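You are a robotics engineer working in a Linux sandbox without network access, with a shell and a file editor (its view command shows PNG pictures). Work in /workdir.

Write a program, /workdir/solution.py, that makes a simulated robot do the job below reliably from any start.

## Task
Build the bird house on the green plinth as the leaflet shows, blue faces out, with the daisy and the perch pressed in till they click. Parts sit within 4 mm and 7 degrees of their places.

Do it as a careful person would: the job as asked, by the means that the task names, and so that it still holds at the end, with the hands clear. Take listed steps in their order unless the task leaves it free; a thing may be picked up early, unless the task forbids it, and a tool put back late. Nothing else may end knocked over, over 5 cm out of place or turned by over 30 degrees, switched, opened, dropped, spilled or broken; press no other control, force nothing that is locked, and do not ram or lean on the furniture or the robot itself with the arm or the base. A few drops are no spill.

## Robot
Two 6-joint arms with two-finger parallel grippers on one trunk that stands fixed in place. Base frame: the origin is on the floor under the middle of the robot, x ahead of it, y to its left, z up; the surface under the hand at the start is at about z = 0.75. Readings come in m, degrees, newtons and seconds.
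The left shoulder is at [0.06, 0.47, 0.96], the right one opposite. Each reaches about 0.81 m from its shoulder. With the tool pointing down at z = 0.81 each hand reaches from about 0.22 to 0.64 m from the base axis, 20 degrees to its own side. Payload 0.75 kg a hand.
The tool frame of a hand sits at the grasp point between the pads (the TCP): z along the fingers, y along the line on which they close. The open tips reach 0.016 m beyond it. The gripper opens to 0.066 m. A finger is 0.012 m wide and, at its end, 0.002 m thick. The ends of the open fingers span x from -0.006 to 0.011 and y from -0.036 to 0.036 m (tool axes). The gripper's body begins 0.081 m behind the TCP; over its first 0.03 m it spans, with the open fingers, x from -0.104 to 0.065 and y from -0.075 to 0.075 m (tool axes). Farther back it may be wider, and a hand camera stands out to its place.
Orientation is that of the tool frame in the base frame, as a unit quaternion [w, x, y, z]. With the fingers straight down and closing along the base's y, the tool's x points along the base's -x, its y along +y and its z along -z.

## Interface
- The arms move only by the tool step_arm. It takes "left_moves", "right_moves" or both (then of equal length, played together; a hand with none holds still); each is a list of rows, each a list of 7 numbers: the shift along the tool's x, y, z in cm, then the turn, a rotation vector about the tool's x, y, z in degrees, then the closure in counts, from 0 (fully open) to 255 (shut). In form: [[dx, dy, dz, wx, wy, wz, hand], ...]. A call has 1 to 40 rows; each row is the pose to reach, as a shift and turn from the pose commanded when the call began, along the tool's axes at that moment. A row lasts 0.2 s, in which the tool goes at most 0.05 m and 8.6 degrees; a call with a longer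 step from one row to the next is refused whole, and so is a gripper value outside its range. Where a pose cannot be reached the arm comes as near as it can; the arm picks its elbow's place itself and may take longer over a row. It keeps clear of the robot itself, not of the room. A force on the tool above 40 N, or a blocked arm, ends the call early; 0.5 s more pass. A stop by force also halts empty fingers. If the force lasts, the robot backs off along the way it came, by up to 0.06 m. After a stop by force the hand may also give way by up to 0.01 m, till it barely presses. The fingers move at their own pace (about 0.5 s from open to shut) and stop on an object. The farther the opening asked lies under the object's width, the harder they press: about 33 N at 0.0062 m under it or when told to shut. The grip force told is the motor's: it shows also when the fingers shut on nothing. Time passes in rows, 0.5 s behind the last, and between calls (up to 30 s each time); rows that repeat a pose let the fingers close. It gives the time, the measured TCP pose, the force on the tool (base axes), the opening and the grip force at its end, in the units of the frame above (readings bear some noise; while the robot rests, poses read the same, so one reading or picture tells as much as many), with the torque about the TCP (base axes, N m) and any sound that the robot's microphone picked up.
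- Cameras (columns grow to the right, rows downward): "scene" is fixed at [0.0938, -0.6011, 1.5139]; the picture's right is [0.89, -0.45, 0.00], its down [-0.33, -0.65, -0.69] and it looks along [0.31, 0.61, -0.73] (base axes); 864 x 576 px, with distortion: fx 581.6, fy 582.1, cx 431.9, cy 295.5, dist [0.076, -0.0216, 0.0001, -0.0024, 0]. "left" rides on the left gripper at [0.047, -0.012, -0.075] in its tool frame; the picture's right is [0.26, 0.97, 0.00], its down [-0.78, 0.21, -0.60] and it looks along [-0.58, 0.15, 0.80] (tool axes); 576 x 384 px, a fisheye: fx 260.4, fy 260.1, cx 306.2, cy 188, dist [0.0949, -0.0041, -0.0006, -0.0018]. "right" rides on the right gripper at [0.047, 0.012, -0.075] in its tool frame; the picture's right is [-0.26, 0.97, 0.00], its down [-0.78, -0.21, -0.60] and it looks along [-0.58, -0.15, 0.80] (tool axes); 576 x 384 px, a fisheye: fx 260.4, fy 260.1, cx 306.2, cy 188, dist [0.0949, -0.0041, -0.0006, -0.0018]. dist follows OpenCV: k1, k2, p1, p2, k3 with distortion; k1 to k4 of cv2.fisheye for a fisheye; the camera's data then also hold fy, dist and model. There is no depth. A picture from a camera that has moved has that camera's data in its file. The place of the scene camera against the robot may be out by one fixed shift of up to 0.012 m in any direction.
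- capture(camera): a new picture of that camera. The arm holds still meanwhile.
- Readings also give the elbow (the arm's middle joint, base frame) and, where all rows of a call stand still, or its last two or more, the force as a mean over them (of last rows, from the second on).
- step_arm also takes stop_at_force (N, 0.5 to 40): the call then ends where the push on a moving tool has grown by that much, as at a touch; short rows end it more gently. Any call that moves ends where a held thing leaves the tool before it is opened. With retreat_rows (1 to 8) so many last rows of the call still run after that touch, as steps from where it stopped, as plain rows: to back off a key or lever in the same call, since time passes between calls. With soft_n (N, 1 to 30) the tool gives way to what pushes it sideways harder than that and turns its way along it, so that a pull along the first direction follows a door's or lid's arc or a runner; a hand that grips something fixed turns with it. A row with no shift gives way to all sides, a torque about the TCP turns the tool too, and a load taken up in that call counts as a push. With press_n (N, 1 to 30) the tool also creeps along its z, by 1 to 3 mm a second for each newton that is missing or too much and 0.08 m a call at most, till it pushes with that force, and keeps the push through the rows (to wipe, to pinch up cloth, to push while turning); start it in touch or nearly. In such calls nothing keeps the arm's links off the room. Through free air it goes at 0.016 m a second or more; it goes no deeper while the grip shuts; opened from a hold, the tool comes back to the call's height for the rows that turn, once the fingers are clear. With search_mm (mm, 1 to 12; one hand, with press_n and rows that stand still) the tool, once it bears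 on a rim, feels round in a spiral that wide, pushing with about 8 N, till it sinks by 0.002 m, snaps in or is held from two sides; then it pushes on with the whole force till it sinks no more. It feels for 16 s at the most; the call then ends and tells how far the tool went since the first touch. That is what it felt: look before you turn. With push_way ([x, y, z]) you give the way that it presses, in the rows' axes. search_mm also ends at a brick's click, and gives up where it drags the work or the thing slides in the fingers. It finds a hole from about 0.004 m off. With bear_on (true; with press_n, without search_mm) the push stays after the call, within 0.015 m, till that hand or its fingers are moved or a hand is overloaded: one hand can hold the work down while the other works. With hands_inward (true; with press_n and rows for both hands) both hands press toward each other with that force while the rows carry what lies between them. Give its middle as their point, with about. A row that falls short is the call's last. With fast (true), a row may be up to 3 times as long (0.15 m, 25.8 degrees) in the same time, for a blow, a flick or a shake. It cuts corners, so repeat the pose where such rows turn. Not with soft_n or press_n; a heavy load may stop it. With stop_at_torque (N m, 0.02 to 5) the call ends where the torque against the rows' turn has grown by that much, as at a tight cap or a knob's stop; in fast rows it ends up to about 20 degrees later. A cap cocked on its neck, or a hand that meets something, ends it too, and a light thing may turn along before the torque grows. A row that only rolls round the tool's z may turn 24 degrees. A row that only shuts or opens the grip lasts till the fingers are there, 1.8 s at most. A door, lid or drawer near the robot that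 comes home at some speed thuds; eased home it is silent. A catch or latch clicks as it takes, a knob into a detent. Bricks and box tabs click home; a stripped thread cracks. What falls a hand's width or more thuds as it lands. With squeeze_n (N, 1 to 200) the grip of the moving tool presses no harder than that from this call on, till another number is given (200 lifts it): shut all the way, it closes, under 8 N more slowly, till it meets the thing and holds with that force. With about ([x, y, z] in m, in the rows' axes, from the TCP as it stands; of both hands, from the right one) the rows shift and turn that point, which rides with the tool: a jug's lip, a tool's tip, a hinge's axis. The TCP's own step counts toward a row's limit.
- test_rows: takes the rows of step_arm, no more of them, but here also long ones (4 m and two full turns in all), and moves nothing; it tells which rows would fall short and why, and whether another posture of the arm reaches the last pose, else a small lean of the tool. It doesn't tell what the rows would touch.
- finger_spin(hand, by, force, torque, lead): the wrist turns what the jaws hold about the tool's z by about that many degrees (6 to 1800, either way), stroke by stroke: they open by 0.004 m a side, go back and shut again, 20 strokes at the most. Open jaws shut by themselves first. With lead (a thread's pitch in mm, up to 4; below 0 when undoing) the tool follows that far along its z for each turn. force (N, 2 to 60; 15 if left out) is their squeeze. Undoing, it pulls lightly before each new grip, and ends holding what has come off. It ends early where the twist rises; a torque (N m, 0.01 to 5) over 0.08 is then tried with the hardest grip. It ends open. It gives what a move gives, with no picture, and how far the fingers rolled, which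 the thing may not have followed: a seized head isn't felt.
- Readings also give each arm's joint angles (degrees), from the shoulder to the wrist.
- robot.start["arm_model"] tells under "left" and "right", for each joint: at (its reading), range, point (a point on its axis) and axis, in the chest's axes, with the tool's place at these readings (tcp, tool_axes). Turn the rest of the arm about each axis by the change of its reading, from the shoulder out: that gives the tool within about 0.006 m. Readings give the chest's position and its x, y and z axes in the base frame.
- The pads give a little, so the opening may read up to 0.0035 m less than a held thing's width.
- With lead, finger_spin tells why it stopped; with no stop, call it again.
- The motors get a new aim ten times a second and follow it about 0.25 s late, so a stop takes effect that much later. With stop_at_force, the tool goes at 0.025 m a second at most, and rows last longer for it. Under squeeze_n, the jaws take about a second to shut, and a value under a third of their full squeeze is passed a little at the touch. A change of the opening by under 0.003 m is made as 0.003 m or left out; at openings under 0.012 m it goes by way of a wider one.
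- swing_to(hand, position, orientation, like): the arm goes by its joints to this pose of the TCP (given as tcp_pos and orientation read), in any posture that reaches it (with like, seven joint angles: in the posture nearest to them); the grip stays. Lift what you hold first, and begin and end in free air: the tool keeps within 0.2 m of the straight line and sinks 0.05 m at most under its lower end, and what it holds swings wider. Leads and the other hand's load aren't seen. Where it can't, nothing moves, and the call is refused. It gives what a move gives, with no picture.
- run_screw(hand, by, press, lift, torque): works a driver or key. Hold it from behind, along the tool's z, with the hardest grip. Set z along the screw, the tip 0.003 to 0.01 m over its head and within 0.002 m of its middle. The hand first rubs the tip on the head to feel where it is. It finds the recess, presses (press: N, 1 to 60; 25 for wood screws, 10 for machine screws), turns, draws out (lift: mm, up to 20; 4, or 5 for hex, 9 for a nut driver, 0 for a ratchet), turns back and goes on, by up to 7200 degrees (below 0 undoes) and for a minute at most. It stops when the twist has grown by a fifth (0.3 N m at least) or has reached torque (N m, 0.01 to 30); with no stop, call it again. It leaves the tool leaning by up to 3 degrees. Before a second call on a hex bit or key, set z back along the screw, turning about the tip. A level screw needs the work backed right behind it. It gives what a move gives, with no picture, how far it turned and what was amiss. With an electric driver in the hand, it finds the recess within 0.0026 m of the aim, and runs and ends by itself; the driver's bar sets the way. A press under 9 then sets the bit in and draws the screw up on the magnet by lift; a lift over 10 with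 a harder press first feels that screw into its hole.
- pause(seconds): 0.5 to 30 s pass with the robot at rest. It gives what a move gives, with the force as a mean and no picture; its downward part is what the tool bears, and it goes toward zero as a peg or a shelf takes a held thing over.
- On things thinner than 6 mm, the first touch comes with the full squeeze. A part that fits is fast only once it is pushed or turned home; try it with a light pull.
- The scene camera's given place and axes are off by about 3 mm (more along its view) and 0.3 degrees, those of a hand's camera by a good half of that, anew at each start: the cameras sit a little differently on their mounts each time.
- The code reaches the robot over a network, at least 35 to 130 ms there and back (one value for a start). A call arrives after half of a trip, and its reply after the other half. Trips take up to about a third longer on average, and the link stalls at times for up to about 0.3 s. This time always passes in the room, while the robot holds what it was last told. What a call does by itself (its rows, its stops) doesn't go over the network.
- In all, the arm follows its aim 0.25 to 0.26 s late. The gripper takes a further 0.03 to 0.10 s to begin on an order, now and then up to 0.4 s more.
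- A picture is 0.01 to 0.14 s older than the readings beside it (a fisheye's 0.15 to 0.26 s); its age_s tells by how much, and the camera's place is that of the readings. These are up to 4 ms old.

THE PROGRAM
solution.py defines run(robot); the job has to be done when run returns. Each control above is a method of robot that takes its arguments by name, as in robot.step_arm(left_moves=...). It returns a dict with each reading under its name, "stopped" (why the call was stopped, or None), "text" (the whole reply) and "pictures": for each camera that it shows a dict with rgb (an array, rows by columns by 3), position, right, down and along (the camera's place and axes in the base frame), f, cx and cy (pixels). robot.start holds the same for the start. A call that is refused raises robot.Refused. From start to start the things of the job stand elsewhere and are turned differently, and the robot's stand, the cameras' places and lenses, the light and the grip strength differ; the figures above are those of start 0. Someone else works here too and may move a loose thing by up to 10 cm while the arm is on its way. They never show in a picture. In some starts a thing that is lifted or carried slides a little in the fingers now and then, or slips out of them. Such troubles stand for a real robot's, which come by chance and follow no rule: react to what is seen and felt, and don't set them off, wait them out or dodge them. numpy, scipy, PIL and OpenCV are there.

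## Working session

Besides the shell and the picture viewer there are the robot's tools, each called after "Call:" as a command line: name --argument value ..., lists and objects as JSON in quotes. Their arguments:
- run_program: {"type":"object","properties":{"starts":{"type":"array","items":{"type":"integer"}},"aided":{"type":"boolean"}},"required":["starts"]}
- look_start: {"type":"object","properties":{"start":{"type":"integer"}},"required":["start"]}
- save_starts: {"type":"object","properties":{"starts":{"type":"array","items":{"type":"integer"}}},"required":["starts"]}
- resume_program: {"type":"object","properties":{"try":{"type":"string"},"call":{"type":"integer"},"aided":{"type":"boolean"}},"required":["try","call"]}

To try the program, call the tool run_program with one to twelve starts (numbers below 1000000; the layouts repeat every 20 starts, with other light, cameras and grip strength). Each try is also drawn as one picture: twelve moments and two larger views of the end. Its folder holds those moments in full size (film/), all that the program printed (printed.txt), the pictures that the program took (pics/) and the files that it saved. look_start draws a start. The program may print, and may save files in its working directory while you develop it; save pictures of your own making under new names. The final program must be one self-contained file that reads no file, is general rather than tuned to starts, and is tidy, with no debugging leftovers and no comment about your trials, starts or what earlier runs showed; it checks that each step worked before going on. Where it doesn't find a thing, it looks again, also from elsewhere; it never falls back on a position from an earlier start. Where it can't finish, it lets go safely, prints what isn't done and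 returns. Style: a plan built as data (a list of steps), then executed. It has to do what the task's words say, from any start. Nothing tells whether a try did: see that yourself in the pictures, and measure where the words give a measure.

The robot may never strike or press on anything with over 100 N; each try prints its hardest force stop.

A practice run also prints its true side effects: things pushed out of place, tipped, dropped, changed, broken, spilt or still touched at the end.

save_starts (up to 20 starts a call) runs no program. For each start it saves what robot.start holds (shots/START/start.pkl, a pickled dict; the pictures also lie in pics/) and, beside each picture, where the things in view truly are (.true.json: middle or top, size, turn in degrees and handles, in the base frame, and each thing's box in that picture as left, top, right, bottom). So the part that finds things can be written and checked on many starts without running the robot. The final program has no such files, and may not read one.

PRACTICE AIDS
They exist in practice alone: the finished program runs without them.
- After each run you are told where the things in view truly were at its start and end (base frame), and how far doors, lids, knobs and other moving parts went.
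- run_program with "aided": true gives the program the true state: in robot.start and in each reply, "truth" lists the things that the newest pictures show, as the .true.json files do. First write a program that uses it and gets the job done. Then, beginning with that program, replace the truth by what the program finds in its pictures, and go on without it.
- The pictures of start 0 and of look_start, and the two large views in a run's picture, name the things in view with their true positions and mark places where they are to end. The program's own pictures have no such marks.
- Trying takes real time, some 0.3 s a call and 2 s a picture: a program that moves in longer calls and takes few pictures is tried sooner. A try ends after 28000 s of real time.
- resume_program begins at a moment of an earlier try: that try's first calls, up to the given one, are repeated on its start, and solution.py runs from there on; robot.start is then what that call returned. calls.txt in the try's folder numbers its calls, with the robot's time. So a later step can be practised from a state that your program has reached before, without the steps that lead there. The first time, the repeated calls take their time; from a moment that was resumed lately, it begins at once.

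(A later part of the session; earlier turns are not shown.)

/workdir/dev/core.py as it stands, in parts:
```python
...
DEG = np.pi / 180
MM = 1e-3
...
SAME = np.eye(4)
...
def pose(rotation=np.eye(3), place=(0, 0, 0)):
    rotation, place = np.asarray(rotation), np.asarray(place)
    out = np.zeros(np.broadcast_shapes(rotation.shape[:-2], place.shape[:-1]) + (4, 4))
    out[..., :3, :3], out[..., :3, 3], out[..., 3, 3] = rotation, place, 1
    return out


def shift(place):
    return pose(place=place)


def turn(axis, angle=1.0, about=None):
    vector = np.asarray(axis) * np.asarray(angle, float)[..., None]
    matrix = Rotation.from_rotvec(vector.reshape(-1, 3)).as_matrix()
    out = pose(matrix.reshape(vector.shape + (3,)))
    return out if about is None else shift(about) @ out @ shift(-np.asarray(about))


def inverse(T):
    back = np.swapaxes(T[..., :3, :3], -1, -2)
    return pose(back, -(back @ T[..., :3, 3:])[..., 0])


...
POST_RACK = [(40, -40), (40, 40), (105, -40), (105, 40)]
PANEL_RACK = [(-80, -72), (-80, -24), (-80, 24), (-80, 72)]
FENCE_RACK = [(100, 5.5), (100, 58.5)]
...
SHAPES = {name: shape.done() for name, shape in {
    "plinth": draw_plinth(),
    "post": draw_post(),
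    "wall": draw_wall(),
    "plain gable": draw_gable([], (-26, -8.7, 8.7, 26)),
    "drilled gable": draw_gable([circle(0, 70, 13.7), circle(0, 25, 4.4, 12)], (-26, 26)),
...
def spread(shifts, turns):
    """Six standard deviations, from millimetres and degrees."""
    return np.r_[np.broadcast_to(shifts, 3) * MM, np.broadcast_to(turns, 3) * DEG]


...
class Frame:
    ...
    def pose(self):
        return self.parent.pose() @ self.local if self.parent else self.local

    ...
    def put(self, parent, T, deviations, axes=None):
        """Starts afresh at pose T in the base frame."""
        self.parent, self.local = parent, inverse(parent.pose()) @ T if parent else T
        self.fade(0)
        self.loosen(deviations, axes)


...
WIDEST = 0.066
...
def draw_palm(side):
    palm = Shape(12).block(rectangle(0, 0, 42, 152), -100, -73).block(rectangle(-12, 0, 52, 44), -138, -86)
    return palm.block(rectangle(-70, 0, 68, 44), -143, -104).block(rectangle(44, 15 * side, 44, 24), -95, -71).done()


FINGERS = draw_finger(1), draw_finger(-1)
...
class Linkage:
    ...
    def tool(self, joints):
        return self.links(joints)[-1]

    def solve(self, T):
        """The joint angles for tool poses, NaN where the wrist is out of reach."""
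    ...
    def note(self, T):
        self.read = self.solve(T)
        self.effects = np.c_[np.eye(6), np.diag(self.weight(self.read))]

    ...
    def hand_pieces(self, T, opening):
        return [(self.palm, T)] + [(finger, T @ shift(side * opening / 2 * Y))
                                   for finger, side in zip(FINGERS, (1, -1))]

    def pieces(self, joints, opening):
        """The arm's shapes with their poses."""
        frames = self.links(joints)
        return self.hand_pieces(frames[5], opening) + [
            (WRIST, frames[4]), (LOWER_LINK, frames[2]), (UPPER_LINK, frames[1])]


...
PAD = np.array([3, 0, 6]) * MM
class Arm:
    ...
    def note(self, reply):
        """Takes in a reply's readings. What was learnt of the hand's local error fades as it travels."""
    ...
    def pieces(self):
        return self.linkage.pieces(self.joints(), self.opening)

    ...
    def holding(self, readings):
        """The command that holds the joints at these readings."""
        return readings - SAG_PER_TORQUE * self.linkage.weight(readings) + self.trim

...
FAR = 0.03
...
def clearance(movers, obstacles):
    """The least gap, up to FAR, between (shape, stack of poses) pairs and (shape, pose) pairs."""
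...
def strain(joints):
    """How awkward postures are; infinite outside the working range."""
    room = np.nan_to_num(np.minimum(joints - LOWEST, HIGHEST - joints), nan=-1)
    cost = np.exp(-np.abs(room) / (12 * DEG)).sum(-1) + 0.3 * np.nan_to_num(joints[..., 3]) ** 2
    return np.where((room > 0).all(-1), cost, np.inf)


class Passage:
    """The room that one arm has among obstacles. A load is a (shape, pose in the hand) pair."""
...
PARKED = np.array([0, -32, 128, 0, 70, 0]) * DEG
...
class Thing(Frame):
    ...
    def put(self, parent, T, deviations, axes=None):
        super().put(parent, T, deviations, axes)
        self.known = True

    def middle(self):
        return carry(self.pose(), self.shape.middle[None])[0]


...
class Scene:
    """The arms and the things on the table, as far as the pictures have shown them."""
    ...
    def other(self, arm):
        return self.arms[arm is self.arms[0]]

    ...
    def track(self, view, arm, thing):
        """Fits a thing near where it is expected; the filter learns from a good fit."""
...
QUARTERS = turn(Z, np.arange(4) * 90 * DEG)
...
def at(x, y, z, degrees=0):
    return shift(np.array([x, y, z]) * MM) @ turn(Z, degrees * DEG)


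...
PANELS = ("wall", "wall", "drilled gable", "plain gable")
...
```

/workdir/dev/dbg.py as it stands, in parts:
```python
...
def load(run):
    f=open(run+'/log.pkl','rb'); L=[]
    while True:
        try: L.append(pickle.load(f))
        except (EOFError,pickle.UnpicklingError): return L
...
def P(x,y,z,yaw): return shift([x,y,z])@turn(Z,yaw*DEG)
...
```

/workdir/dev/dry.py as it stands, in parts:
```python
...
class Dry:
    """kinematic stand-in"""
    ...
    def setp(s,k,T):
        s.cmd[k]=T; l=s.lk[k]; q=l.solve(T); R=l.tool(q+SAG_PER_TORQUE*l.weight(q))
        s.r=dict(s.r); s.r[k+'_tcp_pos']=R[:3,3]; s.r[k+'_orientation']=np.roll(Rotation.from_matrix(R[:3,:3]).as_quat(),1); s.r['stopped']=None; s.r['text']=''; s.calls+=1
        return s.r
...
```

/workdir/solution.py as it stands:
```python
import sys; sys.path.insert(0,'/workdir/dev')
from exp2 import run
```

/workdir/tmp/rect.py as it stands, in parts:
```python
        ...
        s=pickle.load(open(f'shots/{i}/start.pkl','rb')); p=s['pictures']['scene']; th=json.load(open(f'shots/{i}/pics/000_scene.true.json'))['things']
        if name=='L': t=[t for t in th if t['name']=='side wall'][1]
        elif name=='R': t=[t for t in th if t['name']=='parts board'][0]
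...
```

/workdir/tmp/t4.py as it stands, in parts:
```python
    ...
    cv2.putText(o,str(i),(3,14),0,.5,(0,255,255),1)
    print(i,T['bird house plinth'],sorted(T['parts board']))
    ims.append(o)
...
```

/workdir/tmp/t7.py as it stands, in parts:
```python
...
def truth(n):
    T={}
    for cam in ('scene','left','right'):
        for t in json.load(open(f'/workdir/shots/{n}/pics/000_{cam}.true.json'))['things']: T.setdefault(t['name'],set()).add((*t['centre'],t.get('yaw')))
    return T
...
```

```bash
cd /workdir; cat dev/dbg.py dev/dry.py dev/exp2.py build.py tmp/lay.py tmp/mk.py; python3 tmp/lay.py | head -80
```

```text
import pickle, numpy as np, cv2
from core import *
np.set_printoptions(precision=2,suppress=True,linewidth=200)
def load(run):
    f=open(run+'/log.pkl','rb'); L=[]
    while True:
        try: L.append(pickle.load(f))
        except (EOFError,pickle.UnpicklingError): return L
class Fake:
    def __init__(s,start): s.start=start
def wire(im,view,shape,M,col,sc):
    for pl in shape.solids:
        V=[]
        from itertools import combinations
        n=len(pl)
        if n>16: continue
        for c in combinations(range(n),3):
            A=pl[list(c),:3]
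            if abs(np.linalg.det(A))>1e-4:
                p=np.linalg.solve(A,-pl[list(c),3])
                if (pl[:,:3]@p+pl[:,3]).max()<1e-6: V.append((p,set(np.nonzero(abs(pl[:,:3]@p+pl[:,3])<1e-6)[0])))
        for (p,a),(q,b) in combinations(V,2):
            if len(a&b)>=2:
                P=carry(M,np.linspace(p,q,30))
                if P[:,2].min()>-0.02: cv2.polylines(im,[np.int32(((view.project(P)+.5)*sc-.5)*8)],False,col,1,cv2.LINE_AA,3)
def overlay(scene,view,arm,sc=2,things=None,hands=False):
    im=cv2.resize(np.uint8(view.rgb[...,::-1]),None,fx=sc,fy=sc,interpolation=cv2.INTER_CUBIC)
    eye=inverse(arm.camera.pose())
    for t in things or scene.things:
        if not t.known: continue
        M=eye@t.pose(); P,_=view.outline(t.shape,M,scene.screens(arm,t),gap=3)
        for u in view.project(carry(M,P)): cv2.circle(im,tuple(np.int32(((u+.5)*sc-.5)*8).tolist()),5,(0,0,255),-1,cv2.LINE_AA,3)
    if hands:
        for a in scene.arms:
            for sh,T in (a.pieces()[1:3] if a is arm else a.pieces()): wire(im,view,sh,eye@T,(0,255,0),sc)
    return im
def P(x,y,z,yaw): return shift([x,y,z])@turn(Z,yaw*DEG)
def setup0(scene):
    flat=spread([1,1,.05],[.02,.02,.5])
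    def add(k,par,T,s): t=scene.add(k); t.put(par,T,s); return t
    pl=add('plinth',None,P(.429,.044,.75,-77),flat); bl=add('left board',None,P(.423,.336,.75,-84),flat); br=add('right board',None,P(.432,-.233,.75,-90),flat)
    for (x,y),yaw in zip(POST_RACK,(0,90,0,-90)): add('post',bl,bl.pose()@P(x*MM,y*MM,.013,yaw),spread(.3,.7))
    for (x,y),k in zip(PANEL_RACK,('wall','wall','drilled gable','plain gable')): add(k,bl,bl.pose()@P(x*MM,y*MM,.013,0),spread(.5,[2.5,.2,.5]))
    for x,y in FENCE_RACK: add('fence',br,br.pose()@P(x*MM,y*MM,.013,0),spread(.5,[2.5,.2,.5]))
    add('roof',br,P(.452,-.173,.759,-90),flat); add('daisy',br,P(.364,-.285,.759,-90),flat*[1,1,1,1,1,20])
    add('perch',br,P(.351,-.373,.767,79+180)@turn(X,90*DEG)@shift([0,0,-.0245]),spread(1,[1,1,0.1]))
def replay(L,scene,cb):
    for i,(n,kw,r) in enumerate(L):
        if 'left_tcp_pos' in r and i:
            for a in scene.arms: a.note(r)
        for a in scene.arms:
            if a.name in r['pictures']: cb(i,a,View(r['pictures'][a.name],a.cast),r['pictures'][a.name])
class Log:
    def __init__(s,robot): s.robot=robot; s.start=robot.start; s.Refused=robot.Refused; s.f=open('log.pkl','wb'); pickle.dump(('start',{},robot.start),s.f); s.n=0
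    def __getattr__(s,n):
        def f(**kw):
            r=getattr(s.robot,n)(**kw); s.n+=1; pickle.dump((n,kw,r),s.f); s.f.flush(); return r
        return f
import core, time
OUT=[None]
def say(*a):
    if OUT[0] is None: OUT[0]=open('out.txt','w')
    print(*a,file=OUT[0],flush=True)
def report(sc):
    for t in sc.things:
        if t.known:
            T=t.pose(); say(f'  {t.kind:14s}',(t.middle()*1e3).round(1),f'yaw {heading(T)/DEG:.1f} z-axis',T[:3,2].round(2))
def trace(robot):
    o=Scene.observe
    def observe(s,arm,things=None):
        p=o(s,arm,things); say(f'[{robot.n}] {arm.name[0]} pic',' '.join(f"{t.kind.replace(' ','')[:6]}:{m.edges}/{m.edge_share:.2f}{'' if m.good else f'!{m.colour_share:.1f}'}" for t,m in p.matches.items() if m and m.edges>14)); return p
    Scene.observe=observe
    se=core.search
    def search(sc,t,*a,**k):
        t0=time.time(); r=se(sc,t,*a,**k); say(f'[{robot.n}] search {t.kind} {time.time()-t0:.0f}s',[(round(float(s),1),len(f),(carry(f[0],t.shape.middle[None])[0]*1e3).round().tolist()) for s,f in r[:3]]); return r
    core.search=search
def save(sc,name):
    robot=sc.robot; sc.robot=None
    for a in sc.arms: a.robot=None
    pickle.dump(sc,open(name,'wb')); sc.robot=robot
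    for a in sc.arms: a.robot=robot
from dbg import *
import json
class Dry:
    """kinematic stand-in"""
    Refused=RuntimeError
    def __init__(s,n):
        s.start=pickle.load(open(f'/workdir/shots/{n}/start.pkl','rb')); s.r=dict(s.start); s.calls=0
        s.lk={k:Linkage(Belief(),np.add(s.start["arm_model"][k]["point"][1], s.start["chest position"])) for k in('left','right')}; s.cmd={}
    def setp(s,k,T):
        s.cmd[k]=T; l=s.lk[k]; q=l.solve(T); R=l.tool(q+SAG_PER_TORQUE*l.weight(q))
        s.r=dict(s.r); s.r[k+'_tcp_pos']=R[:3,3]; s.r[k+'_orientation']=np.roll(Rotation.from_matrix(R[:3,:3]).as_quat(),1); s.r['stopped']=None; s.r['text']=''; s.calls+=1
        return s.r
    def swing_to(s,hand,position,orientation,like): return s.setp(hand,pose(Rotation.from_quat(np.roll(orientation,-1)).as_matrix(),position))
    def step_arm(s,left_moves=None,right_moves=None,**kw):
        for k,m in (('left',left_moves),('right',right_moves)):
            if m: m=np.array(m[-1]); s.setp(k,s.cmd[k]@motion(np.r_[m[:3]/100,m[3:6]*DEG])); s.r[k+'_width']=WIDEST*(1-m[6]/255)
        return s.r
    def capture(s,camera): return s.start
from dbg import *
def run(robot):
    robot=Log(robot); trace(robot); sc=Scene(robot)
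    try: survey(sc)
    finally: report(sc); save(sc,f'state{robot.n}.pkl')
#!/usr/bin/env python3
# build.py            -> dev/core.py only
# build.py final      -> solution.py = core
# build.py dev NAME   -> solution.py = stub that runs dev/NAME.py
import sys, glob
text = "\n\n".join(open(f).read().strip("\n") + "\n" for f in sorted(glob.glob("/workdir/src/*.py")))
open("/workdir/dev/core.py", "w").write(text)
if sys.argv[1:] == ["final"]:
    open("/workdir/solution.py", "w").write(text)
elif sys.argv[1:2] == ["dev"]:
    open("/workdir/solution.py", "w").write(f"import sys; sys.path.insert(0,'/workdir/dev')\nfrom {sys.argv[2]} import run\n")
print(text.count("\n"), "lines")
import cv2, numpy as np, json
for i in range(20):
    T={}
    c=json.load(open(f'shots/{i}/pics/000_scene.json'))
    print(i,c['position'],c['along'],c['f'])
    for cam in ('scene','left','right'):
        for t in json.load(open(f'shots/{i}/pics/000_{cam}.true.json'))['things']:
            T[(t['name'],tuple(t['centre']))]=t
    print('   ',' | '.join(f"{t['name'].split()[0][:3]}{t['name'].split()[-1][:4]} {t['centre'][0]:.3f},{t['centre'][1]:.3f},{t['centre'][2]:.3f} {t.get('yaw','-')}/{t.get('tilt','-')}" for k,t in T.items()))
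#!/usr/bin/env python3
# montage: mk.py out cols scale files...
import sys, cv2, numpy as np, os
out,cols,sc=sys.argv[1],int(sys.argv[2]),float(sys.argv[3])
ims=[]
for f in sys.argv[4:]:
    crop=None
    if '@' in f: f,c=f.split('@'); crop=list(map(int,c.split(',')))
    im=cv2.imread(f)
    if crop: im=im[crop[1]:crop[3],crop[0]:crop[2]]
    im=cv2.resize(im,None,fx=sc,fy=sc,interpolation=cv2.INTER_CUBIC if sc>1 else cv2.INTER_AREA)
    cv2.putText(im,os.path.basename(f)[:-4],(3,14),0,0.5,(0,0,255),1)
    ims.append(im)
H=max(i.shape[0] for i in ims); W=max(i.shape[1] for i in ims)
ims=[cv2.copyMakeBorder(i,0,H-i.shape[0],0,W-i.shape[1],0) for i in ims]
while len(ims)%cols: ims.append(np.zeros_like(ims[0]))
cv2.imwrite(out,np.vstack([np.hstack(ims[j:j+cols]) for j in range(0,len(ims),cols)]))
0 [0.0938, -0.6011, 1.5139] [0.3105, 0.6135, -0.7261] 581.6
    birplin 0.429,0.044,0.763 -77.0/0 | gropost 0.388,0.292,0.820 -84.0/0 | gropost 0.467,0.300,0.820 6.0/0 | gropost 0.394,0.227,0.820 -84.0/0 | gropost 0.474,0.236,0.820 -174.0/0 | sidwall 0.343,0.408,0.810 -84.0/90 | sidwall 0.391,0.413,0.810 -84.0/90 | drigabl 0.442,0.418,0.841 -84.0/87 | plagabl 0.487,0.423,0.841 -84.0/89 | picfenc 0.438,-0.333,0.792 -90.0/0 | picfenc 0.491,-0.333,0.792 -90.0/0 | pitroof 0.452,-0.173,0.809 -90.0/0 | dairing 0.364,-0.285,0.767 -90.0/0 | perpeg 0.351,-0.373,0.767 79.0/90 | parboar 0.432,-0.233,0.761 -90.0/0 | lealeaf 0.650,-0.190,0.883 -90.0/0
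1 [-0.4375, -0.9023, 2.1647] [0.4593, 0.4596, -0.7601] 777.3
    birplin 0.430,-0.088,0.763 176.0/0 | gropost 0.363,0.161,0.820 -96.0/0 | gropost 0.443,0.153,0.820 -6.0/0 | gropost 0.357,0.097,0.820 -96.0/0 | gropost 0.436,0.088,0.820 174.0/0 | sidwall 0.344,0.284,0.810 -96.0/90 | sidwall 0.391,0.279,0.810 -96.0/90 | drigabl 0.443,0.274,0.841 -96.0/87 | plagabl 0.488,0.269,0.841 -96.0/89 | picfenc 0.415,-0.485,0.792 -91.0/0 | picfenc 0.468,-0.486,0.792 -91.0/0 | pitroof 0.446,-0.293,0.809 175.0/0 | dairing 0.315,-0.400,0.767 177.0/0 | perpeg 0.371,-0.448,0.767 -98.0/90 | parboar 0.412,-0.385,0.761 -91.0/0 | lealeaf 0.651,-0.335,0.883 -91.0/0
2 [-0.0029, -0.6701, 1.5105] [0.3821, 0.6818, -0.6239] 680.2
    birplin 0.402,0.054,0.763 110.0/0 | gropost 0.368,0.310,0.820 -79.0/0 | gropost 0.447,0.325,0.820 11.0/0 | gropost 0.380,0.246,0.820 -79.0/0 | gropost 0.459,0.261,0.820 -169.0/0 | sidwall 0.314,0.422,0.810 -79.0/90 | sidwall 0.361,0.431,0.810 -79.0/90 | drigabl 0.412,0.440,0.841 -79.0/87 | plagabl 0.456,0.449,0.841 -79.0/89 | picfenc 0.420,-0.335,0.792 -90.0/0 | picfenc 0.473,-0.335,0.792 -90.0/0 | pitroof 0.435,-0.175,0.809 -90.0/0 | dairing 0.347,-0.287,0.767 -90.0/0 | perpeg 0.530,-0.392,0.758 141.0/90 | parboar 0.415,-0.235,0.761 -90.0/0 | lealeaf 0.649,-0.184,0.883 -91.0/0
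3 [0.0062, 0.6187, 1.7708] [0.3762, -0.5068, -0.7757] 732.3
    birplin 0.495,0.050,0.763 -90.0/0 | gropost 0.417,0.276,0.820 -87.0/0 | gropost 0.497,0.281,0.820 3.0/0 | gropost 0.421,0.211,0.820 -87.0/0 | gropost 0.501,0.216,0.820 -177.0/0 | sidwall 0.378,0.394,0.810 -87.0/90 | sidwall 0.426,0.397,0.810 -87.0/90 | drigabl 0.478,0.400,0.841 -87.0/87 | plagabl 0.523,0.403,0.841 -87.0/89 | picfenc 0.482,-0.338,0.792 -91.0/0 | picfenc 0.535,-0.339,0.792 -91.0/0 | pitroof 0.434,-0.167,0.809 -106.0/0 | dairing 0.439,-0.306,0.767 177.0/0 | perpeg 0.451,-0.359,0.767 3.0/90 | medleaf 0.605,0.650,0.752 -/- | parboar 0.479,-0.238,0.761 -91.0/0
4 [0.0002, -0.1886, 1.8618] [0.3093, 0.1225, -0.943] 726.9
    birplin 0.395,-0.100,0.763 -90.0/0 | gropost 0.284,0.142,0.820 -92.0/0 | gropost 0.364,0.139,0.820 -2.0/0 | gropost 0.282,0.077,0.820 -92.0/0 | gropost 0.362,0.074,0.820 178.0/0 | sidwall 0.255,0.263,0.810 -92.0/90 | sidwall 0.303,0.261,0.810 -92.0/90 | drigabl 0.355,0.259,0.841 -92.0/87 | plagabl 0.401,0.258,0.841 -92.0/89 | picfenc 0.373,-0.479,0.792 -92.0/0 | picfenc 0.426,-0.481,0.792 -92.0/0 | pitroof 0.394,-0.319,0.809 -92.0/0 | dairing 0.302,-0.428,0.767 -92.0/0 | perpeg 0.471,-0.546,0.758 -51.0/90 | lealeaf 0.602,-0.322,0.883 -91.0/0 | parboar 0.372,-0.379,0.761 -92.0/0
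5 [-0.1507, -0.8461, 1.7135] [0.3856, 0.6498, -0.655] 777.3
    birplin 0.406,0.062,0.763 -96.0/0 | gropost 0.368,0.321,0.820 -91.0/0 | gropost 0.448,0.320,0.820 -1.0/0 | gropost 0.367,0.256,0.820 -91.0/0 | gropost 0.447,0.255,0.820 179.0/0 | sidwall 0.337,0.441,0.810 -91.0/90 | sidwall 0.385,0.441,0.810 -91.0/90 | drigabl 0.437,0.440,0.841 -91.0/87 | plagabl 0.482,0.440,0.841 -91.0/89 | picfenc 0.418,-0.333,0.792 -86.0/0 | picfenc 0.471,-0.329,0.792 -86.0/0 | pitroof 0.421,-0.172,0.809 -86.0/0 | dairing 0.342,-0.291,0.767 -86.0/0 | perpeg 0.393,-0.387,0.764 -25.0/109 | parboar 0.406,-0.233,0.761 -86.0/0 | parboar 0.408,0.360,0.765 -91.0/0
6 [0.0642, -0.8576, 1.1992] [0.4367, 0.8128, -0.3855] 777.3
    birplin 0.489,-0.010,0.763 -87.0/0 | gropost 0.418,0.231,0.820 -95.0/0 | gropost 0.498,0.224,0.820 -5.0/0 | gropost 0.412,0.166,0.820 -95.0/0 | gropost 0.492,0.159,0.820 175.0/0 | sidwall 0.398,0.354,0.810 -95.0/90 | sidwall 0.445,0.349,0.810 -95.0/90 | drigabl 0.497,0.344,0.841 -95.0/87 | plagabl 0.542,0.340,0.841 -95.0/89 | picfenc 0.468,-0.433,0.792 -94.0/0 | picfenc 0.521,-0.436,0.792 -94.0/0 | pitroof 0.492,-0.274,0.809 -94.0/0 | dairing 0.398,-0.380,0.767 -94.0/0 | perpeg 0.360,-0.298,0.763 -147.0/73 | parboar 0.462,0.267,0.765 -95.0/0 | parboar 0.469,-0.333,0.761 -94.0/0
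7 [-0.0658, -0.7676, 1.8186] [0.3425, 0.6225, -0.7037] 777.3
    birplin 0.442,0.062,0.763 -88.0/0 | gropost 0.352,0.318,0.820 -89.0/0 | gropost 0.432,0.319,0.820 1.0/0 | gropost 0.352,0.253,0.820 -89.0/0 | gropost 0.432,0.254,0.820 -179.0/0 | sidwall 0.318,0.438,0.810 -89.0/90 | sidwall 0.366,0.438,0.810 -89.0/90 | drigabl 0.418,0.439,0.841 -89.0/87 | plagabl 0.464,0.439,0.841 -89.0/89 | picfenc 0.420,-0.323,0.792 -91.0/0 | picfenc 0.473,-0.324,0.792 -91.0/0 | pitroof 0.438,-0.163,0.809 -91.0/0 | dairing 0.348,-0.274,0.767 -91.0/0 | perpeg 0.507,-0.284,0.767 147.0/90 | parboar 0.417,-0.223,0.761 -91.0/0 | lealeaf 0.650,-0.190,0.883 -90.0/0
8 [-0.2353, -0.6915, 1.8749] [0.4044, 0.4978, -0.7673] 777.3
    birplin 0.377,0.002,0.763 -93.0/0 | gropost 0.291,0.270,0.820 -94.0/0 | gropost 0.370,0.264,0.820 -4.0/0 | gropost 0.286,0.205,0.820 -94.0/0 | gropost 0.366,0.199,0.820 176.0/0 | sidwall 0.267,0.392,0.810 -94.0/90 | sidwall 0.315,0.388,0.810 -94.0/90 | drigabl 0.367,0.385,0.841 -94.0/87 | plagabl 0.412,0.381,0.841 -94.0/89 | picfenc 0.364,-0.372,0.792 -86.0/0 | picfenc 0.417,-0.368,0.792 -86.0/0 | pitroof 0.369,-0.211,0.809 -86.0/0 | dairing 0.288,-0.328,0.767 -86.0/0 | perpeg 0.294,-0.396,0.790 -86.0/0 | parboar 0.353,-0.272,0.761 -86.0/0 | lealeaf 0.597,-0.232,0.883 -86.0/0
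9 [0.0654, 0.0757, 1.8165] [0.2845, -0.0289, -0.9582] 720.1
    birplin 0.423,0.058,0.763 -88.0/0 | gropost 0.350,0.297,0.820 -93.0/0 | gropost 0.430,0.293,0.820 -3.0/0 | gropost 0.347,0.232,0.820 -93.0/0 | gropost 0.427,0.228,0.820 177.0/0 | sidwall 0.323,0.419,0.810 -93.0/90 | sidwall 0.371,0.416,0.810 -93.0/90 | drigabl 0.423,0.414,0.841 -93.0/87 | plagabl 0.468,0.412,0.841 -93.0/89 | picfenc 0.434,-0.322,0.792 -91.0/0 | picfenc 0.486,-0.323,0.792 -91.0/0 | pitroof 0.451,-0.162,0.809 -91.0/0 | dairing 0.361,-0.273,0.767 -91.0/0 | perpeg 0.383,-0.318,0.767 27.0/90 | parboar 0.430,-0.222,0.761 -91.0/0 | parboar 0.392,0.335,0.765 -93.0/0
10 [0.0829, -0.4605, 1.6859] [0.2621, 0.4408, -0.8585] 590.3
    birplin 0.404,0.037,0.763 -85.0/0 | gropost 0.364,0.295,0.820 -84.0/0 | gropost 0.443,0.304,0.820 6.0/0 | gropost 0.371,0.231,0.820 -84.0/0 | gropost 0.450,0.240,0.820 -174.0/0 | sidwall 0.318,0.411,0.810 -84.0/90 | sidwall 0.366,0.416,0.810 -84.0/90 | drigabl 0.418,0.422,0.841 -84.0/87 | plagabl 0.463,0.427,0.841 -84.0/89 | picfenc 0.420,-0.335,0.792 -90.0/0 | picfenc 0.473,-0.335,0.792 -90.0/0 | pitroof 0.435,-0.175,0.809 -90.0/0 | dairing 0.319,-0.392,0.765 78.0/28 | perpeg 0.386,-0.413,0.758 -97.0/90 | parboar 0.415,-0.235,0.761 -90.0/0 | parboar 0.399,0.340,0.765 -84.0/0
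11 [-0.2075, -0.858, 1.695] [0.4391, 0.6244, -0.646] 777.3
    birplin 0.393,-0.009,0.763 -12.0/0 | gropost 0.354,0.250,0.820 -95.0/0 | gropost 0.434,0.243,0.820 -5.0/0 | gropost 0.349,0.185,0.820 -95.0/0 | gropost 0.429,0.178,0.820 175.0/0 | sidwall 0.332,0.372,0.810 -95.0/90 | sidwall 0.380,0.368,0.810 -95.0/90 | drigabl 0.432,0.364,0.841 -95.0/87 | plagabl 0.477,0.360,0.841 -95.0/89 | picfenc 0.420,-0.385,0.792 -90.0/0 | picfenc 0.473,-0.385,0.792 -90.0/0 | pitroof 0.435,-0.225,0.809 -90.0/0 | dairing 0.347,-0.337,0.767 -90.0/0 | perpeg 0.307,-0.267,0.764 -147.0/108 | parboar 0.415,-0.285,0.761 -90.0/0 | parboar 0.398,0.286,0.765 -95.0/0
12 [-0.3438, -0.8442, 1.5775] [0.5457, 0.6393, -0.5418] 777.3
    birplin 0.437,0.018,0.763 -92.0/0 | gropost 0.349,0.255,0.820 -86.0/0 | gropost 0.429,0.260,0.820 4.0/0 | gropost 0.354,0.190,0.820 -86.0/0 | gropost 0.433,0.196,0.820 -176.0/0 | sidwall 0.308,0.372,0.810 -86.0/90 | sidwall 0.356,0.375,0.810 -86.0/90 | drigabl 0.408,0.379,0.841 -86.0/87 | plagabl 0.453,0.382,0.841 -86.0/89 | picfenc 0.396,-0.371,0.792 -96.0/0 | picfenc 0.449,-0.377,0.792 -96.0/0 | pitroof 0.429,-0.214,0.809 -96.0/0 | dairing 0.329,-0.315,0.767 -96.0/0 | perpeg 0.359,-0.401,0.767 -39.0/90 | parboar 0.386,0.297,0.765 -86.0/0 | parboar 0.402,-0.271,0.761 -96.0/0
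13 [-0.2658, -0.4461, 1.4104] [0.6284, 0.5455, -0.5546] 749.4
    birplin 0.329,0.100,0.763 174.0/0 | gropost 0.321,0.373,0.820 -84.0/0 | gropost 0.401,0.382,0.820 6.0/0 | gropost 0.328,0.308,0.820 -84.0/0 | gropost 0.408,0.317,0.820 -174.0/0 | sidwall 0.276,0.489,0.810 -84.0/90 | sidwall 0.323,0.494,0.810 -84.0/90 | drigabl 0.375,0.500,0.841 -84.0/87 | plagabl 0.420,0.505,0.841 -84.0/89 | picfenc 0.361,-0.277,0.792 -86.0/0 | picfenc 0.414,-0.273,0.792 -86.0/0 | pitroof 0.366,-0.116,0.809 -86.0/0 | dairing 0.305,-0.251,0.767 -121.0/0 | perpeg 0.374,-0.220,0.767 10.0/90 | parboar 0.350,-0.177,0.761 -86.0/0 | lealeaf 0.584,-0.134,0.883 -88.0/0
14 [-0.2767, 0.5556, 1.3844] [0.6413, -0.5902, -0.4904] 770.5
    birplin 0.392,-0.037,0.763 -94.0/0 | gropost 0.299,0.205,0.820 -84.0/0 | gropost 0.379,0.213,0.820 6.0/0 | gropost 0.305,0.141,0.820 -84.0/0 | gropost 0.385,0.148,0.820 -174.0/0 | sidwall 0.255,0.322,0.810 -84.0/90 | sidwall 0.303,0.326,0.810 -84.0/90 | drigabl 0.355,0.331,0.841 -84.0/87 | plagabl 0.400,0.336,0.841 -84.0/89 | picfenc 0.371,-0.423,0.792 -90.0/0 | picfenc 0.424,-0.422,0.792 -90.0/0 | pitroof 0.385,-0.263,0.809 -90.0/0 | dairing 0.268,-0.323,0.767 -4.0/0 | perpeg 0.282,-0.417,0.767 83.0/90 | parboar 0.335,0.249,0.765 -84.0/0 | parboar 0.365,-0.323,0.761 -90.0/0
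15 [-0.0641, -0.7937, 1.8039] [0.2994, 0.6331, -0.7138] 777.3
    birplin 0.395,0.050,0.763 -90.0/0 | gropost 0.328,0.289,0.820 -76.0/0 | gropost 0.405,0.308,0.820 14.0/0 | gropost 0.343,0.226,0.820 -76.0/0 | gropost 0.421,0.245,0.820 -166.0/0 | sidwall 0.268,0.398,0.810 -76.0/90 | sidwall 0.314,0.409,0.810 -76.0/90 | drigabl 0.365,0.422,0.841 -76.0/87 | plagabl 0.409,0.433,0.841 -76.0/89 | picfenc 0.363,-0.321,0.792 -85.0/0 | picfenc 0.416,-0.316,0.792 -85.0/0 | pitroof 0.364,-0.160,0.809 -85.0/0 | dairing 0.286,-0.280,0.767 -85.0/0 | perpeg 0.294,-0.347,0.790 -85.0/0 | parboar 0.349,-0.222,0.761 -85.0/0 | parboar 0.357,0.338,0.765 -76.0/0
16 [-0.2643, 0.5081, 1.4193] [0.614, -0.5578, -0.5584] 736.1
    birplin 0.372,-0.053,0.763 9.0/0 | gropost 0.292,0.200,0.820 -90.0/0 | gropost 0.372,0.201,0.820 0.0/0 | gropost 0.293,0.135,0.820 -90.0/0 | gropost 0.373,0.136,0.820 -180.0/0 | sidwall 0.259,0.320,0.810 -90.0/90 | sidwall 0.307,0.320,0.810 -90.0/90 | drigabl 0.359,0.320,0.841 -90.0/87 | plagabl 0.404,0.321,0.841 -90.0/89 | picfenc 0.346,-0.433,0.792 -90.0/0 | picfenc 0.399,-0.433,0.792 -90.0/0 | pitroof 0.360,-0.273,0.809 -90.0/0 | dairing 0.272,-0.386,0.767 -90.0/0 | perpeg 0.316,-0.439,0.767 82.0/90 | parboar 0.340,-0.333,0.761 -90.0/0 | lealeaf 0.600,-0.280,0.883 -91.0/0
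17 [-0.0749, -0.8676, 1.8107] [0.2907, 0.6568, -0.6958] 777.3
    birplin 0.316,-0.023,0.763 -91.0/0 | gropost 0.301,0.253,0.820 -93.0/0 | gropost 0.380,0.248,0.820 -3.0/0 | gropost 0.297,0.188,0.820 -93.0/0 | gropost 0.377,0.184,0.820 177.0/0 | sidwall 0.274,0.374,0.810 -93.0/90 | sidwall 0.322,0.372,0.810 -93.0/90 | drigabl 0.374,0.369,0.841 -93.0/87 | plagabl 0.419,0.367,0.841 -93.0/89 | picfenc 0.370,-0.385,0.792 -90.0/0 | picfenc 0.423,-0.385,0.792 -90.0/0 | pitroof 0.385,-0.225,0.809 -90.0/0 | dairing 0.297,-0.337,0.767 -90.0/0 | perpeg 0.450,-0.393,0.767 175.0/90 | parboar 0.365,-0.285,0.761 -90.0/0 | lealeaf 0.589,-0.150,0.883 -90.0/0
18 [0.0576, -0.6071, 1.6408] [0.3082, 0.47, -0.8271] 644.9
    birplin 0.348,-0.109,0.763 88.0/0 | gropost 0.395,0.134,0.820 -76.0/0 | gropost 0.473,0.153,0.820 14.0/0 | gropost 0.411,0.071,0.820 -76.0/0 | gropost 0.488,0.090,0.820 -166.0/0 | sidwall 0.335,0.243,0.810 -76.0/90 | sidwall 0.382,0.255,0.810 -76.0/90 | drigabl 0.432,0.267,0.841 -76.0/87 | plagabl 0.476,0.278,0.841 -76.0/89 | picfenc 0.402,-0.486,0.792 -92.0/0 | picfenc 0.455,-0.488,0.792 -92.0/0 | pitroof 0.422,-0.327,0.809 -92.0/0 | dairing 0.330,-0.436,0.767 -92.0/0 | perpeg 0.331,-0.504,0.790 -92.0/0 | lealeaf 0.631,-0.336,0.883 -91.0/0 | parboar 0.400,-0.386,0.761 -92.0/0
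19 [0.1243, -0.6029, 1.4897] [0.2537, 0.6865, -0.6815] 538.3
    birplin 0.367,0.108,0.763 -94.0/0 | gropost 0.325,0.364,0.820 -77.0/0 | gropost 0.340,0.301,0.820 -77.0/0 | gropost 0.417,0.319,0.820 -167.0/0 | sidwall 0.266,0.474,0.810 -77.0/90 | sidwall 0.313,0.484,0.810 -77.0/90 | drigabl 0.364,0.496,0.841 -77.0/87 | plagabl 0.408,0.507,0.841 -77.0/89 | picfenc 0.359,-0.261,0.792 -90.0/0 | picfenc 0.412,-0.261,0.792 -90.0/0 | pitroof 0.374,-0.101,0.809 -90.0/0 | dairing 0.286,-0.213,0.767 -90.0/0 | perpeg 0.268,-0.293,0.767 24.0/90 | parboar 0.354,-0.161,0.761 -90.0/0 | lealeaf 0.607,-0.135,0.883 -89.0/0 | geltile 0.340,-0.400,0.751 -90.0/0
```

View /workdir/start0/pics/000_scene.png

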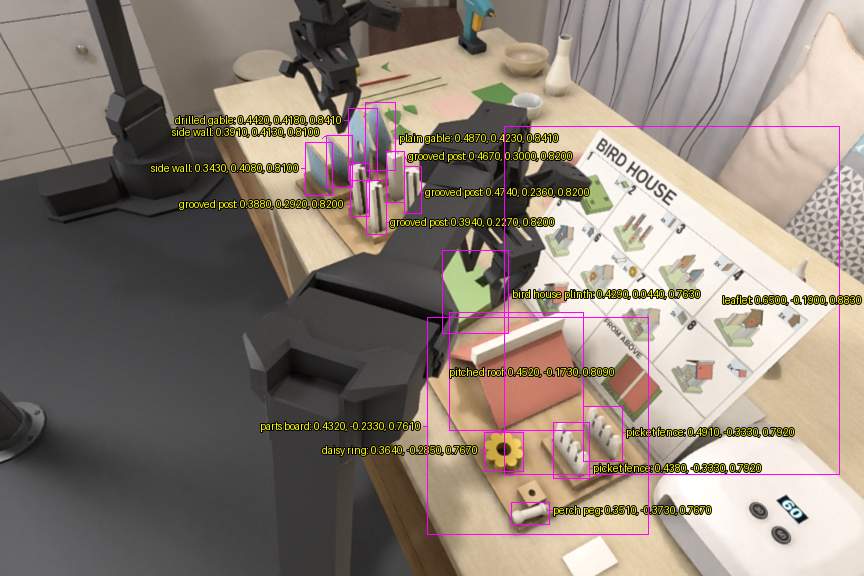

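```bash
cd /workdir; cat > src/76_grips.py <<'EOF'
# ------------------------------------------------------------------------------------ choosing grips

STANDOFF = 0.045
SLACK = 0.014
TIP = np.array([4, 0, 11]) * MM
HALVES = QUARTERS[::2]


def pinches(width, closing, approach, points, leans, cost=0.0, pad=PAD):
    """Hand poses in a part's frame, each with its width and cost, that put the pads on points (mm)."""
    found = []
    for point, lean, y in product(points, leans, (closing, -closing)):
        z = turn(closing, lean * DEG)[:3, :3] @ approach
        found.append((pose(np.c_[np.cross(y, z), y, z], np.array(point) * MM) @ shift(-pad), width * MM, cost))
    return found


class Grips:
    """The ways to hold one kind of part. Those in one row of poses are alike by the part's symmetry."""

    def __init__(self, kind, symmetries, found):
        poses, widths, costs = map(np.array, zip(*found))
        part = [(SHAPES[kind], SAME)]
        fingers = [(finger, poses @ shift(np.outer(side * openings(widths) / 2, Y))) for finger, side in zip(FINGERS, (1, -1))]
        clear = (clearance(fingers, part) > 2 * MM) & (clearance([(draw_palm(s), poses) for s in (1, -1)], part) > 6 * MM)
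        self.symmetries, self.poses = symmetries, symmetries @ poses[clear, None]
        self.widths, self.costs = (np.repeat(v[clear, None], len(symmetries), 1) for v in (widths, costs))


def openings(widths):
    return np.minimum(widths + SLACK, WIDEST)


def panel_grips(top, sides):
    found = pinches(6, Y, -Z, top, range(-75, 76, 15))
    for side in (1, -1):
        found += pinches(6, Y, -side * X, [(side * x, 0, z) for x, z in sides], range(-40, 41, 20), 0.5)
    return found


GABLE_GRIPS = panel_grips([(0, 0, 132), (22, 0, 112), (-22, 0, 112)], [(28, 40), (28, 70)])
GRIPS = {kind: Grips(kind, *rest) for kind, rest in {
    "post": (SAME[None], [grip for axis in (X, Y) for z, cost in ((50, 0), (75, 0.1), (100, 0.6))
                          for grip in pinches(22, axis, -Z, [(0, 0, z)], range(-105, 106, 15), cost)]),
    "wall": (SAME[None], panel_grips([(0, 0, 80), (18, 0, 82), (-18, 0, 82)], [(28, 35), (28, 60)])),
    "plain gable": (SAME[None], GABLE_GRIPS),
    "drilled gable": (SAME[None], GABLE_GRIPS),
    "fence": (HALVES, pinches(6, Y, -Z, [(8, 0, 42), (-8, 0, 42), (22, 0, 42), (-22, 0, 42)], range(-90, 91, 15))
              + pinches(60, X, -Z, [(0, 0, 42)], range(-75, 76, 15), 1.5)),
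    "daisy": (turn(Z, np.arange(8) * 45 * DEG), pinches(52, X, -Z, [(0, 0, 13)], range(-60, 61, 10), 0, TIP)[::2]),
    "perch": (turn(Z, np.arange(18) * 20 * DEG), pinches(11.2, X, -Z, [(0, 0, 17)], range(-130, -39, 10), 0, TIP)
              + pinches(16, X, -Z, [(0, 0, 41)], range(-60, 1, 15), 1.5, TIP)),
    "roof": (HALVES, [grip for y, cost in ((0, 0), (18, 0.6), (36, 2))
                      for grip in pinches(14, X, -Z, [(0, y, 92)], range(-75, 76, 15), cost, TIP)]),
}.items()}


def rising(T, *heights):
    """A part's poses as it moves along its own z."""
    return T @ shift(np.outer(heights, Z))


def holding_costs(scene, arm, part, grips, widths, track):
    """What it costs to take or leave a part at the first pose of a track, and to move it along the track."""
    flat, opened = grips.reshape(-1, 4, 4), openings(widths).ravel()
    coming = [track[0] @ flat @ shift(-way * Z) for way in (STANDOFF, STANDOFF / 2)]
    joints = arm.linkage.solve(np.array([*coming, *(T @ flat for T in track)]))
    steps = np.nan_to_num(np.abs(np.diff(joints, axis=0)), nan=np.pi).max((0, 2))
    costs = np.where(steps < 50 * DEG, strain(joints).max(0) + 2 * steps, np.inf)
    gaps, fixtures = np.full(len(flat), FAR), scene.fixtures(part)
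    for stage in np.roll(joints, -2, 0):
        able = np.nonzero(np.isfinite(costs) & (gaps > MM))[0]
        gaps[able] = np.minimum(gaps[able], Passage(arm, fixtures, opened[able]).gaps(stage[able]))
    return np.where(gaps > MM, costs + 4 * np.exp(-gaps.clip(0) / 0.004), np.inf).reshape(widths.shape)


def meeting(scene, part, giver, given, taker, taken):
    """A pose of a part in the air at which one hand can pass it to the other. Grips are (pose, width)."""
    dice, arms, grips = scene.dice, (giver, taker), (given, taken)
    hands = [arm.linkage.hand_pieces(grip, openings(width)) for arm, (grip, width) in zip(arms, grips)]
    leaving = [shift(-way * grip[:3, 2]) for grip, _ in grips for way in (0, 0.02, STANDOFF)]
    if min(clearance([(shape, np.array(leaving[3 * i:3 * i + 3]) @ T) for shape, T in hands[i]], hands[1 - i]).min()
           for i in (0, 1)) < 6 * MM:
        return None
    count = 6000
    poses = pose(Rotation.random(count, dice).as_matrix(), dice.uniform([0.32, -0.15, 0.9], [0.48, 0.15, 1.15], (count, 3)))
    poses = poses @ shift(-part.shape.middle)
    joints = np.array([[arm.linkage.solve(poses @ grip @ shift(-way * Z)) for way in (0, STANDOFF)]
                       for arm, (grip, _) in zip(arms, grips)])
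    steps = np.nan_to_num(np.abs(joints[:, 0] - joints[:, 1]), nan=np.pi).max((0, 2))
    costs = strain(joints).max(1).sum(0) + np.where(steps < 30 * DEG, 2 * steps, np.inf) + 4 * poses[:, 2, 3]
    costs -= 8 * part.shape.size * poses[:, 2, 2]
    best, fixtures = np.argsort(costs)[:min(40, np.isfinite(costs).sum())], scene.fixtures(part)
    for arm, (grip, width), stages in zip(arms, grips, joints):
        for stage in stages:
            best = best[Passage(arm, fixtures, openings(width), (part.shape, inverse(grip))).gaps(stage[best]) > 0.022]
    return poses[best[0]] if len(best) else None
EOF
cat > dev/truth.py <<'EOF'
from dbg import *
import json
from dry import Dry
def things_of(n):
    T={}
    for cam in ('scene','left','right'):
        for t in json.load(open(f'/workdir/shots/{n}/pics/000_{cam}.true.json'))['things']: T[(t['name'],tuple(t['centre']))]=t
    return list(T.values())
def true_scene(n):
    sc=Scene(Dry(n)); sc.unseen=[]; TT=things_of(n); s=spread(.3,.2)
    def get(name): return [t for t in TT if name in t['name']]
    def add(k,par,T): t=sc.add(k); t.put(par,T,s); return t
    def flat(t,z=.75): return P(*t['centre'][:2],z,t['yaw'])
    add('plinth',sc.table,flat(get('plinth')[0]))
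    w=sorted(get('side wall'),key=lambda t:t['centre'][0])[0]
    bl=add('left board',sc.table,flat(w)@inverse(at(*PANEL_RACK[0],0)))
    br=add('right board',sc.table,flat([t for t in get('parts board') if t['centre'][1]<0][0]))
    for xy,yaw in zip(POST_RACK,(0,90,0,-90)): add('post',bl,bl.pose()@at(*xy,13,yaw))
    for xy,k in zip(PANEL_RACK,PANELS): add(k,bl,bl.pose()@at(*xy,13))
    for xy in FENCE_RACK: add('fence',br,br.pose()@at(*xy,13))
    add('roof',sc.table,flat(get('roof')[0],.759))
    d=get('daisy')[0]; add('daisy',sc.table,flat(d,.759))
    p=get('perch')[0]
    add('perch',sc.table,P(*p['centre'],p['yaw']+180)@turn(X,p['tilt']*DEG)@shift([0,0,-.0245]))
    c=br.pose()[:3,3]
    lf=get('lealeaf') or [t for t in TT if 'leaflet' in t['name'] and 'yaw' in t and t['centre'][2]>.85]
    add('leaflet',sc.table,P(*(np.array(lf[0]['centre'][:2]) if lf else c[:2]+[.225,.045]),.75,-90)@shift([0,.029,0]))
    add('lamp',sc.table,P(c[0]+.157,c[1]-.28,.75,-90))
    for a in sc.arms:
        T=a.linkage.tool(a.holding(PARKED)); a.command=T; a.note(sc.robot.setp(a.name,T))
    return sc
EOF
python3 - <<'EOF'
import sys; sys.path.insert(0,'tmp'); from ed import sub
sub('50','''[(finger, T @ shift(side * opening / 2 * Y))''','''[(finger, T @ shift(np.multiply.outer(side * opening / 2, Y)))''')
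sub('65','''self.linkage.pieces(joints[able], self.opening)''','''self.linkage.pieces(joints[able], (self.opening * np.ones(len(joints)))[able])''')
EOF
./build.py; cat > tmp/p1.py <<'EOF'
import sys,time; sys.path.insert(0,'dev')
t0=time.time()
from truth import *
print('import',time.time()-t0,{k:g.poses.shape[:2] for k,g in GRIPS.items()})
sc=true_scene(0)
for t in sc.things: print(t.kind,(t.middle()*1e3).round())
EOF
python3 tmp/p1.py; cat runs/015_start0/out.txt | tail -17
```

```text
1457 lines
import 2.390528440475464 {'post': (180, 1), 'wall': (106, 1), 'plain gable': (104, 1), 'drilled gable': (104, 1), 'fence': (126, 2), 'daisy': (13, 8), 'perch': (30, 18), 'roof': (53, 2)}
plinth [429.  44. 763.]
left board [423. 336. 766.]
right board [ 432. -233.  762.]
post [387. 292. 820.]
post [467. 300. 820.]
post [394. 227. 820.]
post [474. 236. 820.]
wall [343. 408. 810.]
wall [391. 413. 810.]
drilled gable [438. 418. 841.]
plain gable [486. 423. 841.]
fence [ 438. -333.  792.]
fence [ 491. -333.  792.]
roof [ 452. -173.  809.]
daisy [ 364. -285.  768.]
perch [ 351. -373.  767.]
leaflet [ 675. -190.  882.]
lamp [ 589. -513.  800.]
  roof           [ 466.6 -167.6  798.6] yaw 90.3 z-axis [-0.  0.  1.]
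  left board     [428.5 333.3 763.8] yaw -84.8 z-axis [0. 0. 1.]
  post           [392.2 290.  819. ] yaw -85.1 z-axis [0. 0. 1.]
  post           [472.4 296.9 818.8] yaw 4.8 z-axis [0.01 0.   1.  ]
  post           [398.1 225.1 818.8] yaw -84.8 z-axis [0. 0. 1.]
  post           [478.  232.5 818.9] yaw -175.0 z-axis [0. 0. 1.]
  wall           [349.6 406.5 808.8] yaw -84.8 z-axis [0. 0. 1.]
  wall           [397.4 410.8 808.8] yaw -84.8 z-axis [0. 0. 1.]
  drilled gable  [445.2 415.1 839.3] yaw -84.8 z-axis [0. 0. 1.]
  plain gable    [493.  419.4 839.3] yaw -84.8 z-axis [0. 0. 1.]
  right board    [ 430.5 -237.2  759.8] yaw -90.5 z-axis [ 0. -0.  1.]
  fence          [ 435.  -337.1  792.7] yaw -90.4 z-axis [-0.  0.  1.]
  fence          [ 488.3 -337.4  792.3] yaw -90.4 z-axis [-0. -0.  1.]
  leaflet        [ 651.5 -197.1  880. ] yaw -90.6 z-axis [0. 0. 1.]
  lamp           [ 597.3 -530.9  798.7] yaw -90.4 z-axis [-0.  0.  1.]
  daisy          [ 361.2 -287.9  766. ] yaw 44.6 z-axis [ 0.04 -0.06  1.  ]
  perch          [ 348.  -377.5  766.1] yaw -99.9 z-axis [-0.98  0.18 -0.03]
```

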